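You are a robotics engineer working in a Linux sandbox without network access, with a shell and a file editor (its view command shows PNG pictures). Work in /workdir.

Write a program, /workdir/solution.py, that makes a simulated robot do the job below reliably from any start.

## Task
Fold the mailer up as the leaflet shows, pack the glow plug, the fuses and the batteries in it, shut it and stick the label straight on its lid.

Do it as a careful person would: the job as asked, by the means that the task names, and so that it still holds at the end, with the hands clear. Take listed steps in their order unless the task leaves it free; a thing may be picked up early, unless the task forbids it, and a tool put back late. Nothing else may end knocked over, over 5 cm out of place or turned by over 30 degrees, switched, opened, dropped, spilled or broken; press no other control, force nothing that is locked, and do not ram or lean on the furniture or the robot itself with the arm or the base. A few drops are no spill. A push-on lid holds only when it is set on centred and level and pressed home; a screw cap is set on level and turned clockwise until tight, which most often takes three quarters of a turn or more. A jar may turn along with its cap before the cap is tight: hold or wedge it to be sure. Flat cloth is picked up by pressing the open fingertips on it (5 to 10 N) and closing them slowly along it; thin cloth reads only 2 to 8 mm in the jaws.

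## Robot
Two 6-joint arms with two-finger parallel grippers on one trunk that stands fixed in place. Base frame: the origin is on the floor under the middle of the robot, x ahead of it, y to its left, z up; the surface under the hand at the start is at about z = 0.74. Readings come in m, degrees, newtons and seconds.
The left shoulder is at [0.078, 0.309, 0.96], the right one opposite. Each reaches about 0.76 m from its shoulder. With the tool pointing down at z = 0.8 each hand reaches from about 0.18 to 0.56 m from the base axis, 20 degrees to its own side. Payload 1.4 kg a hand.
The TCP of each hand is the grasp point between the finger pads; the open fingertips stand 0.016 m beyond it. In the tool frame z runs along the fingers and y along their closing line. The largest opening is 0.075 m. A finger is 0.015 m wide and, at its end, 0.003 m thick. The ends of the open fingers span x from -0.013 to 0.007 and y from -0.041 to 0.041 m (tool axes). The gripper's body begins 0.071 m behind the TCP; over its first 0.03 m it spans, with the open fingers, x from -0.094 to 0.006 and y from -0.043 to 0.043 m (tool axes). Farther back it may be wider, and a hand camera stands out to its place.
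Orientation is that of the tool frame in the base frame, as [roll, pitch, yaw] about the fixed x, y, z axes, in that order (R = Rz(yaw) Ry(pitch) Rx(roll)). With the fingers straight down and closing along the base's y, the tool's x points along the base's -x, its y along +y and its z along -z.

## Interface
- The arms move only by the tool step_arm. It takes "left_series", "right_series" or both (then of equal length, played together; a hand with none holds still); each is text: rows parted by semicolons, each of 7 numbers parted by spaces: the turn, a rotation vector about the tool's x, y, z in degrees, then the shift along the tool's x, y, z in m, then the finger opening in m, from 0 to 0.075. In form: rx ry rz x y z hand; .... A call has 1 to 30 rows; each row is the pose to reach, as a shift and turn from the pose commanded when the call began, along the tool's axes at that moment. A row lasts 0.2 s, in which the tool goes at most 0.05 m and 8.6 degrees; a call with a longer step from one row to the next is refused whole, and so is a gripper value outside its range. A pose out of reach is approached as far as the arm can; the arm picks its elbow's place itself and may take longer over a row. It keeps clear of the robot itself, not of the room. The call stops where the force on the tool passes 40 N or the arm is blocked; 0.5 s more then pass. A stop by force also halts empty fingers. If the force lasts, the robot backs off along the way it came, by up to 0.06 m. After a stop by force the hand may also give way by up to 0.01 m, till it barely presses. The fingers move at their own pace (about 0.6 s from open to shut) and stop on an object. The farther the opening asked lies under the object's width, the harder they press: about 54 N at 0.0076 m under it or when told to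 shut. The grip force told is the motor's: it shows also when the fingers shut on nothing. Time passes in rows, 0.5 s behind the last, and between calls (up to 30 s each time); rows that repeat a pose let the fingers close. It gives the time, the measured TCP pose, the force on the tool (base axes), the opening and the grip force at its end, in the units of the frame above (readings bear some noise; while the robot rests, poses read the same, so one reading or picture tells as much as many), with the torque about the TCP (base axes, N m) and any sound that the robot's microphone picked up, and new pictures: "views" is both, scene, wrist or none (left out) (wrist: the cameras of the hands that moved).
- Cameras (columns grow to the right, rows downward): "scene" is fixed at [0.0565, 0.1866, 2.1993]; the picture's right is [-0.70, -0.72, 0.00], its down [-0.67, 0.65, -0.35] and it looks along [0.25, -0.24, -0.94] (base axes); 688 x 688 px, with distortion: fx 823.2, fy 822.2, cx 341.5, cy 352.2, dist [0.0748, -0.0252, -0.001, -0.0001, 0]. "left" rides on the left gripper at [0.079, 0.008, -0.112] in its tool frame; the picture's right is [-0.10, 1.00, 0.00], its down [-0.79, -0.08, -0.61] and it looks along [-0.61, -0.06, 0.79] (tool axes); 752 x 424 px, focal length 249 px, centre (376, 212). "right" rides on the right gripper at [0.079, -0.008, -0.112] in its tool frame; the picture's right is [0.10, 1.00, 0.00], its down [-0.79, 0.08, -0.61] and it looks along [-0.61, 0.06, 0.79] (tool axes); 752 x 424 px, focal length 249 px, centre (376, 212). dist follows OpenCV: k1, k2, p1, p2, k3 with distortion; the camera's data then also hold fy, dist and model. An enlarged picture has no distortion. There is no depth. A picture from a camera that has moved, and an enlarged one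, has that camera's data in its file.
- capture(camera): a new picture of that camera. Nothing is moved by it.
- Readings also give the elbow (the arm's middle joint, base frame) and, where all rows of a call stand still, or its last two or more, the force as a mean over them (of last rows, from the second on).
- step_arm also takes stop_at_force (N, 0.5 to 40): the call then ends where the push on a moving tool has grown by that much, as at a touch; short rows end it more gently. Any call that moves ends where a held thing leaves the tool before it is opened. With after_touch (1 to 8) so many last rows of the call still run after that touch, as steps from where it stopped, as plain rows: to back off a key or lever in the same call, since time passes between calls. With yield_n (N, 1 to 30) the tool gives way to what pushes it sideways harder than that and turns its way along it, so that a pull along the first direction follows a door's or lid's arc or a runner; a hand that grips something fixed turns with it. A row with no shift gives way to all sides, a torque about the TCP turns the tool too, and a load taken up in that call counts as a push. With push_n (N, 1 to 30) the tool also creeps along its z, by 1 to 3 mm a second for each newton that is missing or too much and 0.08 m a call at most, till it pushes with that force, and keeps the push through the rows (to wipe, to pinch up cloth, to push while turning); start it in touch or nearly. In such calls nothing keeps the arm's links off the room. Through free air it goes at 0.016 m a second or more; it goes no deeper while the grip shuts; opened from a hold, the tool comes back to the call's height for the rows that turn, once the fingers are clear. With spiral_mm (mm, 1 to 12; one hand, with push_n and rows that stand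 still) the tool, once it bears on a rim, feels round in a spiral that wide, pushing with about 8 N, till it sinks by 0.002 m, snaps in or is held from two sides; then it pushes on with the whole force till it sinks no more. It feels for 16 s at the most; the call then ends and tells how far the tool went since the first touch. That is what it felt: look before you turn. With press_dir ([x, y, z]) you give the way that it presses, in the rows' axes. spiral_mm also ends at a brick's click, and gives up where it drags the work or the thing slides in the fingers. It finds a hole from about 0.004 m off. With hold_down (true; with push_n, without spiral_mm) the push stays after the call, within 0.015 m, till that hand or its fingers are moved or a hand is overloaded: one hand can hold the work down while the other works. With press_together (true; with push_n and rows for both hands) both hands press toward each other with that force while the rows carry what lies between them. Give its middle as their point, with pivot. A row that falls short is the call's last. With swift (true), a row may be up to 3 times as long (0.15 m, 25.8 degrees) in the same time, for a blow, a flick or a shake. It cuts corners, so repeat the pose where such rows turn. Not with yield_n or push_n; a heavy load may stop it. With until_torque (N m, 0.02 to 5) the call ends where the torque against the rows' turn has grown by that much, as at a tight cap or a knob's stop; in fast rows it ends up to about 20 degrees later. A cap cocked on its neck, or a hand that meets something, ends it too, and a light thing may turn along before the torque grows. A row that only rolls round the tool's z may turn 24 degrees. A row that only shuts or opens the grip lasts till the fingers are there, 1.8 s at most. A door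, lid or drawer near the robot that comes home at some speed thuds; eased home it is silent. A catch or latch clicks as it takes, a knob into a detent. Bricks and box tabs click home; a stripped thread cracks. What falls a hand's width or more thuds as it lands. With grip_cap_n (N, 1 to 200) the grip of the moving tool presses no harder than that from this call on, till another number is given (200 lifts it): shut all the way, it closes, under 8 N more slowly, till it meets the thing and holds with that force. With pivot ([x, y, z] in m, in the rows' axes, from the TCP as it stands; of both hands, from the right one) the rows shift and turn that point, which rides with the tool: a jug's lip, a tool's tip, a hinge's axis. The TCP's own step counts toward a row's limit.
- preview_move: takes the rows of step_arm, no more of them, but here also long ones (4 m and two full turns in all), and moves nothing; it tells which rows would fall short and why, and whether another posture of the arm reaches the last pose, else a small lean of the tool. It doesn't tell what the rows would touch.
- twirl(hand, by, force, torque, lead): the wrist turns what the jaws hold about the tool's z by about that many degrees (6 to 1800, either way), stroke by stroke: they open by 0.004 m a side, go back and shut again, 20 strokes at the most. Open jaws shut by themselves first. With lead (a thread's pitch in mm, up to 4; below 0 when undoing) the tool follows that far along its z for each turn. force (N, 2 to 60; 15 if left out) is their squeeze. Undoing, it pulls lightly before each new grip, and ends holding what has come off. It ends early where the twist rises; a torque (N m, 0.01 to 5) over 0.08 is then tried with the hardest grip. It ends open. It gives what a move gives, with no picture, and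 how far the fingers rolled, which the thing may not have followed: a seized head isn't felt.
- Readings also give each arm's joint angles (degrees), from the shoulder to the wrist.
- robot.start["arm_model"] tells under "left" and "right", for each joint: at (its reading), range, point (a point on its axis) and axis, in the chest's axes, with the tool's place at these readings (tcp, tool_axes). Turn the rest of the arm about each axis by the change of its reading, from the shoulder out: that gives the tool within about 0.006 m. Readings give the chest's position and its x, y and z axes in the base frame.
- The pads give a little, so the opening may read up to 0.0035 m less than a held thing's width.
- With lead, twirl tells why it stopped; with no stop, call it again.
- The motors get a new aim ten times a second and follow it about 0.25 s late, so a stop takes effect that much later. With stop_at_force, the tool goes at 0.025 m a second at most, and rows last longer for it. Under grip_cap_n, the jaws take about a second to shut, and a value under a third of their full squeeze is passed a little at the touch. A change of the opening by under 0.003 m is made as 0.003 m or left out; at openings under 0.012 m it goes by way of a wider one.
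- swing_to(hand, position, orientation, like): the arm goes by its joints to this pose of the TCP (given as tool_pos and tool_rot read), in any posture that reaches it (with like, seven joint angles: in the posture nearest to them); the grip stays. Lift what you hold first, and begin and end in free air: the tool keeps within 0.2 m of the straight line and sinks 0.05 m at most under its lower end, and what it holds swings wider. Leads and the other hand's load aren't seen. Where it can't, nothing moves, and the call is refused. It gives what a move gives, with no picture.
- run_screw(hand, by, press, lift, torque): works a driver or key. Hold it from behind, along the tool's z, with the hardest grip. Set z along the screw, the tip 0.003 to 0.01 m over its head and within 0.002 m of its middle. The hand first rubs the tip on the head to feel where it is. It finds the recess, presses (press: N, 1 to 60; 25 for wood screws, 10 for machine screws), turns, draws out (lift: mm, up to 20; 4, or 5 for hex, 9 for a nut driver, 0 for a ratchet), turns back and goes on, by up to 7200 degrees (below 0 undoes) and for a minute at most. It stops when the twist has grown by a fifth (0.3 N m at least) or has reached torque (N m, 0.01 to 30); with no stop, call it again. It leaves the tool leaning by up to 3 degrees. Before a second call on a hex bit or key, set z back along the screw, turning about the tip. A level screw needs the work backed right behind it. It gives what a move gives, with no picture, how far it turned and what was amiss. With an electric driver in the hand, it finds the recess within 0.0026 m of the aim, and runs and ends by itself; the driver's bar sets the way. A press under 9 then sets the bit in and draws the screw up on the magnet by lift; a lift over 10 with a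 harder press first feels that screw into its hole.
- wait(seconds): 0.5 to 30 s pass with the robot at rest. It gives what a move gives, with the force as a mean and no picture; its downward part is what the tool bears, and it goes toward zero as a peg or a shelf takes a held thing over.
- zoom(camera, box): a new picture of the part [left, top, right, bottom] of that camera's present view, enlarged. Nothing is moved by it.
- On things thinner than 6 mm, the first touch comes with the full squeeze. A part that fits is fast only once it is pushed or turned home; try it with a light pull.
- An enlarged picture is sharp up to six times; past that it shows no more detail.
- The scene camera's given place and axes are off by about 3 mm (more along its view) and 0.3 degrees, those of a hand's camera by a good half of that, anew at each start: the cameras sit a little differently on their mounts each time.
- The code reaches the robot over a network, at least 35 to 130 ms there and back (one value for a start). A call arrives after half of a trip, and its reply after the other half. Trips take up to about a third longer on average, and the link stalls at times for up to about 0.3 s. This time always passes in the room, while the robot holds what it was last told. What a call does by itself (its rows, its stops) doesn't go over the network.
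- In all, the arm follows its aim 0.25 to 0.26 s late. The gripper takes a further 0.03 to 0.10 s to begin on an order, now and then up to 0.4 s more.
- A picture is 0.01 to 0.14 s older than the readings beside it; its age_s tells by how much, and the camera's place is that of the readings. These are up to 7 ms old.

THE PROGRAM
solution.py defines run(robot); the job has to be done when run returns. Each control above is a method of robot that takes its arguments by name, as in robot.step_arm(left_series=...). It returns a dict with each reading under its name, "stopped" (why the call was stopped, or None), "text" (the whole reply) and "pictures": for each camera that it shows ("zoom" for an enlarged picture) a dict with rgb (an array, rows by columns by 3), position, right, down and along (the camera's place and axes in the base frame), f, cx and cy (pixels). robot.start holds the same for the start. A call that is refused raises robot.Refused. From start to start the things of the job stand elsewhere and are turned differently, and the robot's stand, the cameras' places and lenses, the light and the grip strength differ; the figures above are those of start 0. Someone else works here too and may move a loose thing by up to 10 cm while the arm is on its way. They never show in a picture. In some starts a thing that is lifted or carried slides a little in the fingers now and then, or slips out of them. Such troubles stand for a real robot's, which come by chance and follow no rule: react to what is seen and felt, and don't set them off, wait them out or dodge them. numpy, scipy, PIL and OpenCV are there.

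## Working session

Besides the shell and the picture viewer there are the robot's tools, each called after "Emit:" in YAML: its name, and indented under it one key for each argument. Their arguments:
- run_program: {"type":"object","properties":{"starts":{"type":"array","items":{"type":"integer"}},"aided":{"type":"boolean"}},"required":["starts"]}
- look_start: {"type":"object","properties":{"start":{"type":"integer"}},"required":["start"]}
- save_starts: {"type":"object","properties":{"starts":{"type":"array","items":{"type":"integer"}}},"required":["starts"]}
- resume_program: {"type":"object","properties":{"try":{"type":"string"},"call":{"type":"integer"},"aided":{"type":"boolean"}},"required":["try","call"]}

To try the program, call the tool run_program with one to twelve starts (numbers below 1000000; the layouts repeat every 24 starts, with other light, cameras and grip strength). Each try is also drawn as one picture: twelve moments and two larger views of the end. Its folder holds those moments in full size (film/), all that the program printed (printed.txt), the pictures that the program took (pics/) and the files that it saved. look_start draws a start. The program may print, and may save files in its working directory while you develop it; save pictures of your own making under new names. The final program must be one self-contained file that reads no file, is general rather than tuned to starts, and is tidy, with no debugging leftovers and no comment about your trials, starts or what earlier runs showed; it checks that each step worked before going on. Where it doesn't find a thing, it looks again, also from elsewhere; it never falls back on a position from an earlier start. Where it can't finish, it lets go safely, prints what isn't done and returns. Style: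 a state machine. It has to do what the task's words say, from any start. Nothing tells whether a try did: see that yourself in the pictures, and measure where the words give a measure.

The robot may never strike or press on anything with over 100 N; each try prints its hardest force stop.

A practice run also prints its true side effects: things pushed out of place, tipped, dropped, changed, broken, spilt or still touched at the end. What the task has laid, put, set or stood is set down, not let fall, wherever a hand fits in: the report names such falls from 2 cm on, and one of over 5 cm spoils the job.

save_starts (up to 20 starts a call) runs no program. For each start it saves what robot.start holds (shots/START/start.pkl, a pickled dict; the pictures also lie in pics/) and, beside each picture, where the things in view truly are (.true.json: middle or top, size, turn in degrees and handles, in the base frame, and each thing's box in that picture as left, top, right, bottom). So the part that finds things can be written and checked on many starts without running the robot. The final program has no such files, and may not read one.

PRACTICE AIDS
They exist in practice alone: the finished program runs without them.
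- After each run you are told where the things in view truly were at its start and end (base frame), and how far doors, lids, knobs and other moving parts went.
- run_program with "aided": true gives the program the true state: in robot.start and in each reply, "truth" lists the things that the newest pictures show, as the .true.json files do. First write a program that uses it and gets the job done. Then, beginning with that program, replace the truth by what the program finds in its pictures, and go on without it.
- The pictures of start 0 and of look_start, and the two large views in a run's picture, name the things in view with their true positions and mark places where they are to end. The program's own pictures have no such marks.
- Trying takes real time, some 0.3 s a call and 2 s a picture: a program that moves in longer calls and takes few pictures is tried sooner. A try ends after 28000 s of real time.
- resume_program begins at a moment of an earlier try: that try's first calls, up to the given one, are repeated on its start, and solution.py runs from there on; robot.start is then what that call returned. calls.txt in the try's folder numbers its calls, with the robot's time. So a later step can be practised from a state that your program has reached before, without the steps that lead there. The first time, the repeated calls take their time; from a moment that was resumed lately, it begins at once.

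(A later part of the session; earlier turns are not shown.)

Emit:
run_program:
  starts: [44,27,37,31,25,34]
  aided: true

```text
start 44: the program ran to its end; ended at 935 s after 621 calls; force stops 0; side effects: none; picture: runs/053_start44/film.png
truly, at the start (base frame, m): mailer middle [0.43, 0.029, 0.741], turned 169.0 degrees; glow plug middle [0.342, 0.237, 0.749], turned 74.0 degrees; mailer inside top [0.43, 0.025, 0.743], turned 169.0 degrees; fuses middle [0.62, 0.158, 0.748], turned -116.0 degrees; batteries middle [0.474, 0.239, 0.748], turned -46.0 degrees; label middle [0.425, -0.518, 0.815], turned -54.0 degrees; mailer right lid wing middle [0.297, -0.119, 0.741], turned to 0.0 degrees (shut 90.0, open 0.0); mailer right back ear middle [0.302, -0.032, 0.741], turned to 0.0 degrees (shut 90.0, open 0.0); mailer lid middle [0.398, -0.138, 0.741], turned to -0.0 degrees (shut 90.0, open 0.0); mailer back wall middle [0.414, -0.056, 0.741], turned to -0.0 degrees (shut 90.0, open 0.0); mailer tuck flap middle [0.383, -0.217, 0.741], turned to -0.0 degrees (shut 90.0, open 0.0); mailer right front ear middle [0.333, 0.133, 0.741], turned to -0.0 degrees (shut 90.0, open 0.0); mailer right outer wall middle [0.31, 0.052, 0.741], turned to -0.0 degrees (shut 90.0, open 0.0); mailer right wall top middle [0.278, 0.058, 0.741], turned to -0.0 degrees (shut 90.0, open 0.0); mailer right inner wall middle [0.247, 0.064, 0.741], turned to -0.0 degrees (shut 90.0, open 0.0); mailer left lid wing middle [0.5, -0.158, 0.741], turned to 0.0 degrees (shut 90.0, open 0.0)
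truly, at the end (base frame, m): mailer middle [0.448, -0.155, 0.742], turned -103.0 degrees; label middle [0.448, -0.17, 0.799], turned -101.0 degrees; label feeder middle [0.459, -0.494, 0.777], turned -54.0 degrees; mailer right wall top middle [0.428, -0.242, 0.799], turned to 94.9 degrees (shut 90.0, open 0.0); mailer right front ear middle [0.397, -0.235, 0.769], turned to 89.5 degrees (shut 90.0, open 0.0); mailer right outer wall middle [0.427, -0.246, 0.771], turned to 89.5 degrees (shut 90.0, open 0.0); mailer right lid wing middle [0.43, -0.235, 0.776], turned to 88.8 degrees (shut 90.0, open 0.0); mailer right inner wall middle [0.429, -0.239, 0.77], turned to 84.6 degrees (shut 90.0, open 0.0); mailer lid middle [0.449, -0.155, 0.797], turned to 91.4 degrees (shut 90.0, open 0.0); mailer left front ear middle [0.438, -0.06, 0.769], turned to 89.5 degrees (shut 90.0, open 0.0); mailer front wall middle [0.393, -0.142, 0.77], turned to 89.4 degrees (shut 90.0, open 0.0); mailer tuck flap middle [0.396, -0.142, 0.769], turned to 88.1 degrees (shut 90.0, open 0.0); mailer left wall top middle [0.469, -0.067, 0.8], turned to 86.0 degrees (shut 90.0, open 0.0); mailer left outer wall middle [0.469, -0.063, 0.771], turned to 89.5 degrees (shut 90.0, open 0.0); mailer left inner wall middle [0.468, -0.07, 0.771], turned to 93.3 degrees (shut 90.0, open 0.0); mailer left lid wing middle [0.468, -0.075, 0.776], turned to 89.2 degrees (shut 90.0, open 0.0)
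truly, parts that move: mailer right lid wing turns from 90 (shut) to 0 (open) degrees: 0 at the start, 0 to 147.6 on the way, 88.8 at the end; mailer right back ear turns from 90 (shut) to 0 (open) degrees: 0 at the start, 0 to 144.8 on the way, 89.5 at the end; mailer lid turns from 90 (shut) to 0 (open) degrees: -0 at the start, -7.7 to 91.5 on the way, 91.4 at the end; mailer back wall turns from 90 (shut) to 0 (open) degrees: -0 at the start, -0 to 132.6 on the way, 90.9 at the end; mailer tuck flap turns from 90 (shut) to 0 (open) degrees: -0 at the start, -0 to 123.8 on the way, 88.1 at the end; mailer right front ear turns from 90 (shut) to 0 (open) degrees: -0 at the start, -7.2 to 153.4 on the way, 89.5 at the end; mailer right outer wall turns from 90 (shut) to 0 (open) degrees: -0 at the start, -0 to 90.5 on the way, 89.5 at the end; mailer right wall top turns from 90 (shut) to 0 (open) degrees: -0 at the start, -0 to 95.9 on the way, 94.9 at the end

start 27: the program ran to its end; ended at 436 s after 341 calls; force stops 0; side effects: none; picture: runs/053_start27/film.png
truly, at the start (base frame, m): mailer middle [0.463, 0.122, 0.741], turned -92.0 degrees; glow plug middle [0.383, 0.494, 0.749], turned -162.0 degrees; mailer inside top [0.467, 0.122, 0.743], turned -92.0 degrees; fuses middle [0.605, 0.341, 0.748], turned -20.0 degrees; batteries middle [0.557, 0.425, 0.748], turned 69.0 degrees; label middle [0.534, -0.277, 0.815], turned -101.0 degrees; mailer right front ear middle [0.375, 0.01, 0.741], turned to -0.0 degrees (shut 90.0, open 0.0); mailer front wall middle [0.377, 0.125, 0.741], turned to 0.0 degrees (shut 90.0, open 0.0); mailer right outer wall middle [0.459, 0.0, 0.741], turned to -0.0 degrees (shut 90.0, open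 0.0); mailer right wall top middle [0.458, -0.032, 0.741], turned to 0.0 degrees (shut 90.0, open 0.0); mailer right inner wall middle [0.457, -0.064, 0.741], turned to 0.0 degrees (shut 90.0, open 0.0); mailer left front ear middle [0.382, 0.24, 0.741], turned to -0.0 degrees (shut 90.0, open 0.0); mailer right back ear middle [0.543, 0.005, 0.741], turned to 0.0 degrees (shut 90.0, open 0.0); mailer back wall middle [0.548, 0.12, 0.741], turned to -0.0 degrees (shut 90.0, open 0.0); mailer left outer wall middle [0.466, 0.245, 0.741], turned to -0.0 degrees (shut 90.0, open 0.0); mailer left wall top middle [0.467, 0.277, 0.741], turned to 0.0 degrees (shut 90.0, open 0.0)
truly, at the end (base frame, m): mailer middle [0.398, 0.122, 0.742], turned -140.0 degrees; glow plug middle [0.383, 0.494, 0.749], turned -162.0 degrees; mailer inside top [0.401, 0.119, 0.743], turned -140.0 degrees; fuses middle [0.518, 0.531, 0.748], turned -19.0 degrees; batteries middle [0.472, 0.485, 0.748], turned 95.0 degrees; label middle [0.534, -0.277, 0.815], turned -101.0 degrees; mailer right lid wing middle [0.429, -0.074, 0.742], turned to 0.0 degrees (shut 90.0, open 0.0); mailer right back ear middle [0.365, -0.016, 0.742], turned to 0.0 degrees (shut 90.0, open 0.0); mailer right inner wall middle [0.255, 0.002, 0.742], turned to -0.0 degrees (shut 90.0, open 0.0); mailer right wall top middle [0.28, 0.023, 0.742], turned to -0.0 degrees (shut 90.0, open 0.0); mailer left front ear middle [0.432, 0.261, 0.742], turned to 0.1 degrees (shut 90.0, open 0.0); mailer right outer wall middle [0.305, 0.044, 0.742], turned to 0.0 degrees (shut 90.0, open 0.0); mailer front wall middle [0.344, 0.188, 0.742], turned to 0.1 degrees (shut 90.0, open 0.0); label feeder middle [0.574, -0.285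, 0.777], turned -101.0 degrees; mailer lid middle [0.507, -0.007, 0.742], turned to -0.0 degrees (shut 90.0, open 0.0); mailer tuck flap middle [0.559, -0.069, 0.742], turned to 0.0 degrees (shut 90.0, open 0.0)
truly, parts that move: mailer right front ear turns from 90 (shut) to 0 (open) degrees: -0 at the start, -0 to 0.1 on the way, 0.1 at the end; mailer front wall turns from 90 (shut) to 0 (open) degrees: 0 at the start, 0 to 0.1 on the way, 0.1 at the end; mailer right outer wall turns from 90 (shut) to 0 (open) degrees: -0 at the start, -0 to -0 on the way, 0 at the end; mailer right wall top turns from 90 (shut) to 0 (open) degrees: 0 at the start, 0 to 0 on the way, -0 at the end; mailer right inner wall turns from 90 (shut) to 0 (open) degrees: 0 at the start, 0 to 0 on the way, -0 at the end; mailer left front ear turns from 90 (shut) to 0 (open) degrees: -0 at the start, -0 to 0.1 on the way, 0.1 at the end; mailer right back ear turns from 90 (shut) to 0 (open) degrees: 0 at the start, 0 to 0 on the way, 0 at the end; mailer back wall turns from 90 (shut) to 0 (open) degrees: -0 at the start, -0 to -0 on the way, 0 at the end

start 37: the program ran to its end; ended at 619 s after 369 calls; force stops 0; side effects: none; picture: runs/053_start37/film.png
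truly, at the start (base frame, m): mailer middle [0.321, 0.012, 0.741], turned -100.0 degrees; glow plug middle [0.255, 0.336, 0.749], turned 150.0 degrees; mailer inside top [0.325, 0.012, 0.743], turned -100.0 degrees; fuses middle [0.617, 0.264, 0.748], turned 48.0 degrees; batteries middle [0.501, 0.196, 0.748], turned 174.0 degrees; label middle [0.493, -0.258, 0.815], turned -57.0 degrees; mailer front wall middle [0.237, 0.028, 0.741], turned to 0.0 degrees (shut 90.0, open 0.0); mailer right front ear middle [0.217, -0.085, 0.741], turned to -0.0 degrees (shut 90.0, open 0.0); mailer right outer wall middle [0.299, -0.108, 0.741], turned to -0.0 degrees (shut 90.0, open 0.0); mailer right wall top middle [0.293, -0.14, 0.741], turned to 0.0 degrees (shut 90.0, open 0.0); mailer back wall middle [0.405, -0.003, 0.741], turned to -0.0 degrees (shut 90.0, open 0.0); mailer right inner wall middle [0.287, -0.171, 0.741], turned to 0.0 degrees (shut 90.0, open 0.0); mailer right back ear middle [0.383, -0.116, 0.741], turned to 0.0 degrees (shut 90.0, open 0.0); mailer left front ear middle [0.259, 0.141, 0.741], turned to -0.0 degrees (shut 90.0, open 0.0); mailer left wall top middle [0.349, 0.165, 0.741], turned to 0.0 degrees (shut 90.0, open 0.0); mailer left inner wall middle [0.355, 0.196, 0.741], turned to 0.0 degrees (shut 90.0, open 0.0)
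truly, at the end (base frame, m): mailer middle [0.42, -0.009, 0.742], turned -99.0 degrees; glow plug middle [0.319, 0.496, 0.749], turned 151.0 degrees; mailer inside top [0.424, -0.009, 0.743], turned -99.0 degrees; fuses middle [0.617, 0.264, 0.748], turned 48.0 degrees; batteries middle [0.521, 0.354, 0.748], turned 171.0 degrees; label middle [0.493, -0.258, 0.815], turned -57.0 degrees; mailer left outer wall middle [0.439, 0.112, 0.742], turned to 0.0 degrees (shut 90.0, open 0.0); mailer left wall top middle [0.444, 0.144, 0.742], turned to -0.0 degrees (shut 90.0, open 0.0); mailer left front ear middle [0.355, 0.118, 0.742], turned to 0.0 degrees (shut 90.0, open 0.0); mailer front wall middle [0.336, 0.005, 0.742], turned to 0.1 degrees (shut 90.0, open 0.0); mailer left back ear middle [0.521, 0.092, 0.742], turned to 0.1 degrees (shut 90.0, open 0.0); mailer back wall middle [0.505, -0.022, 0.742], turned to -0.0 degrees (shut 90.0, open 0.0); mailer left inner wall middle [0.449, 0.176, 0.742], turned to -0.0 degrees (shut 90.0, open 0.0); mailer left lid wing middle [0.604, 0.067, 0.742], turned to 0.0 degrees (shut 90.0, open 0.0); mailer lid middle [0.587, -0.035, 0.742], turned to -0.0 degrees (shut 90.0, open 0.0); mailer right outer wall middle [0.401, -0.13, 0.742], turned to 0.0 degrees (shut 90.0, open 0.0)
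truly, parts that move: mailer front wall turns from 90 (shut) to 0 (open) degrees: 0 at the start, 0 to 0.1 on the way, 0.1 at the end; mailer right front ear turns from 90 (shut) to 0 (open) degrees: -0 at the start, -0 to -0 on the way, 0 at the end; mailer right outer wall turns from 90 (shut) to 0 (open) degrees: -0 at the start, -0 to 0.1 on the way, 0 at the end; mailer right wall top turns from 90 (shut) to 0 (open) degrees: 0 at the start, 0 to 0 on the way, -0 at the end; mailer back wall turns from 90 (shut) to 0 (open) degrees: -0 at the start, -0 to -0 on the way, -0 at the end; mailer right inner wall turns from 90 (shut) to 0 (open) degrees: 0 at the start, 0 to 0 on the way, 0 at the end; mailer right back ear turns from 90 (shut) to 0 (open) degrees: 0 at the start, 0 to 0.1 on the way, 0.1 at the end; mailer left front ear turns from 90 (shut) to 0 (open) degrees: -0 at the start, -0 to -0 on the way, 0 at the end

start 31: the program ran to its end; ended at 270 s after 119 calls; force stops 0; side effects: none; picture: runs/053_start31/film.png
truly, at the start (base frame, m): mailer middle [0.54, 0.047, 0.741], turned 91.0 degrees; glow plug middle [0.742, 0.394, 0.749], turned 34.0 degrees; mailer inside top [0.536, 0.047, 0.743], turned 91.0 degrees; fuses middle [0.532, 0.533, 0.748], turned -133.0 degrees; batteries middle [0.464, 0.328, 0.748], turned -53.0 degrees; label middle [0.489, -0.276, 0.815], turned -121.0 degrees; mailer tuck flap middle [0.291, 0.043, 0.741], turned to -0.0 degrees (shut 90.0, open 0.0); mailer left lid wing middle [0.372, -0.059, 0.741], turned to 0.0 degrees (shut 90.0, open 0.0); mailer lid middle [0.371, 0.045, 0.741], turned to -0.0 degrees (shut 90.0, open 0.0); mailer left back ear middle [0.458, -0.069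, 0.741], turned to 0.0 degrees (shut 90.0, open 0.0); mailer back wall middle [0.455, 0.046, 0.741], turned to -0.0 degrees (shut 90.0, open 0.0); mailer right lid wing middle [0.368, 0.148, 0.741], turned to 0.0 degrees (shut 90.0, open 0.0); mailer right back ear middle [0.454, 0.161, 0.741], turned to 0.0 degrees (shut 90.0, open 0.0); mailer right inner wall middle [0.537, 0.234, 0.741], turned to 0.0 degrees (shut 90.0, open 0.0); mailer left outer wall middle [0.542, -0.075, 0.741], turned to -0.0 degrees (shut 90.0, open 0.0); mailer right wall top middle [0.538, 0.202, 0.741], turned to 0.0 degrees (shut 90.0, open 0.0)
truly, at the end (base frame, m): mailer middle [0.432, 0.087, 0.741], turned 88.0 degrees; glow plug middle [0.742, 0.394, 0.749], turned 34.0 degrees; mailer inside top [0.428, 0.087, 0.743], turned 88.0 degrees; fuses middle [0.532, 0.533, 0.748], turned -133.0 degrees; batteries middle [0.524, 0.414, 0.748], turned -58.0 degrees; label middle [0.489, -0.276, 0.815], turned -121.0 degrees; mailer right back ear middle [0.353, 0.205, 0.742], turned to 0.1 degrees (shut 90.0, open 0.0); mailer right lid wing middle [0.267, 0.197, 0.741], turned to 0.0 degrees (shut 90.0, open 0.0); mailer right inner wall middle [0.44, 0.274, 0.742], turned to -0.0 degrees (shut 90.0, open 0.0); mailer right wall top middle [0.439, 0.242, 0.742], turned to -0.0 degrees (shut 90.0, open 0.0); label feeder middle [0.524, -0.297, 0.777], turned -121.0 degrees; mailer right outer wall middle [0.438, 0.209, 0.742], turned to 0.0 degrees (shut 90.0, open 0.0); mailer left inner wall middle [0.425, -0.099, 0.742], turned to 0.0 degrees (shut 90.0, open 0.0); mailer left wall top middle [0.426, -0.068, 0.742], turned to -0.0 degrees (shut 90.0, open 0.0); mailer left back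 ear middle [0.343, -0.024, 0.742], turned to 0.1 degrees (shut 90.0, open 0.0); mailer left lid wing middle [0.258, -0.009, 0.741], turned to 0.0 degrees (shut 90.0, open 0.0)
truly, parts that move: mailer tuck flap turns from 90 (shut) to 0 (open) degrees: -0 at the start, -0 to -0 on the way, -0 at the end; mailer left lid wing turns from 90 (shut) to 0 (open) degrees: 0 at the start, 0 to 0 on the way, 0 at the end; mailer lid turns from 90 (shut) to 0 (open) degrees: -0 at the start, -0.3 to -0 on the way, -0.3 at the end; mailer left back ear turns from 90 (shut) to 0 (open) degrees: 0 at the start, 0 to 0.1 on the way, 0.1 at the end; mailer back wall turns from 90 (shut) to 0 (open) degrees: -0 at the start, -0 to -0 on the way, -0 at the end; mailer right lid wing turns from 90 (shut) to 0 (open) degrees: 0 at the start, 0 to 0 on the way, 0 at the end; mailer right back ear turns from 90 (shut) to 0 (open) degrees: 0 at the start, 0 to 0.1 on the way, 0.1 at the end; mailer right inner wall turns from 90 (shut) to 0 (open) degrees: 0 at the start, 0 to 0 on the way, -0 at the end

start 25: the program ran to its end; ended at 358 s after 317 calls; force stops 0; side effects: none; picture: runs/053_start25/film.png
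truly, at the start (base frame, m): mailer middle [0.558, 0.131, 0.741], turned 53.0 degrees; glow plug middle [0.566, 0.414, 0.749], turned 141.0 degrees; mailer inside top [0.554, 0.133, 0.743], turned 53.0 degrees; fuses middle [0.433, 0.421, 0.748], turned 69.0 degrees; batteries middle [0.298, 0.352, 0.748], turned 57.0 degrees; label middle [0.406, -0.225, 0.815], turned -120.0 degrees; mailer tuck flap middle [0.358, 0.281, 0.741], turned to -0.0 degrees (shut 90.0, open 0.0); mailer lid middle [0.422, 0.233, 0.741], turned to -0.0 degrees (shut 90.0, open 0.0); mailer right lid wing middle [0.483, 0.316, 0.741], turned to 0.0 degrees (shut 90.0, open 0.0); mailer left lid wing middle [0.359, 0.15, 0.741], turned to 0.0 degrees (shut 90.0, open 0.0); mailer left inner wall middle [0.446, -0.018, 0.741], turned to 0.0 degrees (shut 90.0, open 0.0); mailer left back ear middle [0.421, 0.089, 0.741], turned to 0.0 degrees (shut 90.0, open 0.0); mailer back wall middle [0.489, 0.182, 0.741], turned to -0.0 degrees (shut 90.0, open 0.0); mailer left wall top middle [0.465, 0.007, 0.741], turned to 0.0 degrees (shut 90.0, open 0.0); mailer left outer wall middle [0.484, 0.033, 0.741], turned to -0.0 degrees (shut 90.0, open 0.0); mailer right back ear middle [0.559, 0.273, 0.741], turned to 0.0 degrees (shut 90.0, open 0.0)
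truly, at the end (base frame, m): mailer middle [0.435, 0.048, 0.741], turned 26.0 degrees; glow plug middle [0.566, 0.414, 0.749], turned 141.0 degrees; mailer inside top [0.433, 0.052, 0.743], turned 26.0 degrees; fuses middle [0.433, 0.421, 0.748], turned 69.0 degrees; batteries middle [0.326, 0.504, 0.748], turned 53.0 degrees; label middle [0.406, -0.225, 0.815], turned -120.0 degrees; label feeder middle [0.441, -0.245, 0.777], turned -120.0 degrees; mailer tuck flap middle [0.326, 0.273, 0.742], turned to 0.0 degrees (shut 90.0, open 0.0); mailer lid middle [0.361, 0.201, 0.742], turned to 0.0 degrees (shut 90.0, open 0.0); mailer right lid wing middle [0.454, 0.246, 0.742], turned to 0.0 degrees (shut 90.0, open 0.0); mailer left front ear middle [0.368, -0.078, 0.742], turned to 0.0 degrees (shut 90.0, open 0.0); mailer left lid wing middle [0.268, 0.156, 0.742], turned to 0.0 degrees (shut 90.0, open 0.0); mailer left inner wall middle [0.267, -0.033, 0.742], turned to -0.0 degrees (shut 90.0, open 0.0); mailer left wall top middle [0.296, -0.019, 0.742], turned to 0.0 degrees (shut 90.0, open 0.0); mailer back wall middle [0.398, 0.125, 0.741], turned to -0.0 degrees (shut 90.0, open 0.0); mailer left outer wall middle [0.325, -0.005, 0.742], turned to 0.0 degrees (shut 90.0, open 0.0)
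truly, parts that move: mailer tuck flap turns from 90 (shut) to 0 (open) degrees: -0 at the start, -0 to -0 on the way, 0 at the end; mailer lid turns from 90 (shut) to 0 (open) degrees: -0 at the start, -0 to -0 on the way, 0 at the end; mailer right lid wing turns from 90 (shut) to 0 (open) degrees: 0 at the start, 0 to 0 on the way, 0 at the end; mailer left lid wing turns from 90 (shut) to 0 (open) degrees: 0 at the start, 0 to 0 on the way, 0 at the end; mailer left inner wall turns from 90 (shut) to 0 (open) degrees: 0 at the start, 0 to 0 on the way, -0 at the end; mailer left back ear turns from 90 (shut) to 0 (open) degrees: 0 at the start, 0 to 0 on the way, 0 at the end; mailer back wall turns from 90 (shut) to 0 (open) degrees: -0 at the start, -0 to -0 on the way, -0 at the end; mailer left wall top turns from 90 (shut) to 0 (open) degrees: 0 at the start, 0 to 0 on the way, 0 at the end

start 34: the program ran to its end; ended at 339 s after 321 calls; force stops 0; side effects: none; picture: runs/053_start34/film.png
truly, at the start (base frame, m): mailer middle [0.536, 0.057, 0.741], turned 133.0 degrees; glow plug middle [0.309, 0.243, 0.749], turned 146.0 degrees; mailer inside top [0.533, 0.054, 0.743], turned 133.0 degrees; fuses middle [0.671, 0.287, 0.748], turned 74.0 degrees; batteries middle [0.519, 0.287, 0.748], turned 74.0 degrees; label middle [0.327, -0.368, 0.815], turned -99.0 degrees; mailer tuck flap middle [0.353, -0.113, 0.741], turned to -0.0 degrees (shut 90.0, open 0.0); mailer lid middle [0.412, -0.058, 0.741], turned to -0.0 degrees (shut 90.0, open 0.0); mailer right lid wing middle [0.341, 0.016, 0.741], turned to 0.0 degrees (shut 90.0, open 0.0); mailer left lid wing middle [0.482, -0.135, 0.741], turned to 0.0 degrees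 (shut 90.0, open 0.0); mailer back wall middle [0.473, -0.001, 0.741], turned to -0.0 degrees (shut 90.0, open 0.0); mailer right inner wall middle [0.408, 0.194, 0.741], turned to 0.0 degrees (shut 90.0, open 0.0); mailer right back ear middle [0.396, 0.084, 0.741], turned to 0.0 degrees (shut 90.0, open 0.0); mailer right wall top middle [0.43, 0.17, 0.741], turned to 0.0 degrees (shut 90.0, open 0.0); mailer left back ear middle [0.553, -0.084, 0.741], turned to 0.0 degrees (shut 90.0, open 0.0); mailer right outer wall middle [0.452, 0.147, 0.741], turned to -0.0 degrees (shut 90.0, open 0.0)
truly, at the end (base frame, m): mailer middle [0.413, 0.124, 0.742], turned 165.0 degrees; glow plug middle [0.321, 0.428, 0.749], turned 147.0 degrees; mailer inside top [0.412, 0.12, 0.743], turned 165.0 degrees; fuses middle [0.671, 0.287, 0.748], turned 74.0 degrees; batteries middle [0.548, 0.37, 0.748], turned 74.0 degrees; label middle [0.327, -0.368, 0.815], turned -99.0 degrees; mailer tuck flap middle [0.347, -0.116, 0.742], turned to 0.0 degrees (shut 90.0, open 0.0); label feeder middle [0.368, -0.375, 0.777], turned -99.0 degrees; mailer lid middle [0.369, -0.039, 0.742], turned to -0.0 degrees (shut 90.0, open 0.0); mailer right lid wing middle [0.269, -0.013, 0.742], turned to 0.0 degrees (shut 90.0, open 0.0); mailer right front ear middle [0.325, 0.236, 0.742], turned to 0.0 degrees (shut 90.0, open 0.0); mailer left lid wing middle [0.468, -0.067, 0.742], turned to 0.0 degrees (shut 90.0, open 0.0); mailer back wall middle [0.391, 0.042, 0.742], turned to 0.0 degrees (shut 90.0, open 0.0); mailer right inner wall middle [0.233, 0.174, 0.742], turned to -0.0 degrees (shut 90.0, open 0.0); mailer right back ear middle [0.28, 0.074, 0.742], turned to 0.1 degrees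 (shut 90.0, open 0.0); mailer front wall middle [0.436, 0.206, 0.742], turned to 0.0 degrees (shut 90.0, open 0.0)
truly, parts that move: mailer tuck flap turns from 90 (shut) to 0 (open) degrees: -0 at the start, -0 to -0 on the way, 0 at the end; mailer lid turns from 90 (shut) to 0 (open) degrees: -0 at the start, -0 to -0 on the way, -0 at the end; mailer right lid wing turns from 90 (shut) to 0 (open) degrees: 0 at the start, 0 to 0 on the way, 0 at the end; mailer left lid wing turns from 90 (shut) to 0 (open) degrees: 0 at the start, 0 to 0 on the way, 0 at the end; mailer back wall turns from 90 (shut) to 0 (open) degrees: -0 at the start, -0 to -0 on the way, 0 at the end; mailer right inner wall turns from 90 (shut) to 0 (open) degrees: 0 at the start, 0 to 0 on the way, -0 at the end; mailer right back ear turns from 90 (shut) to 0 (open) degrees: 0 at the start, 0 to 0.1 on the way, 0.1 at the end; mailer right wall top turns from 90 (shut) to 0 (open) degrees: 0 at the start, 0 to 0 on the way, -0 at the end
```

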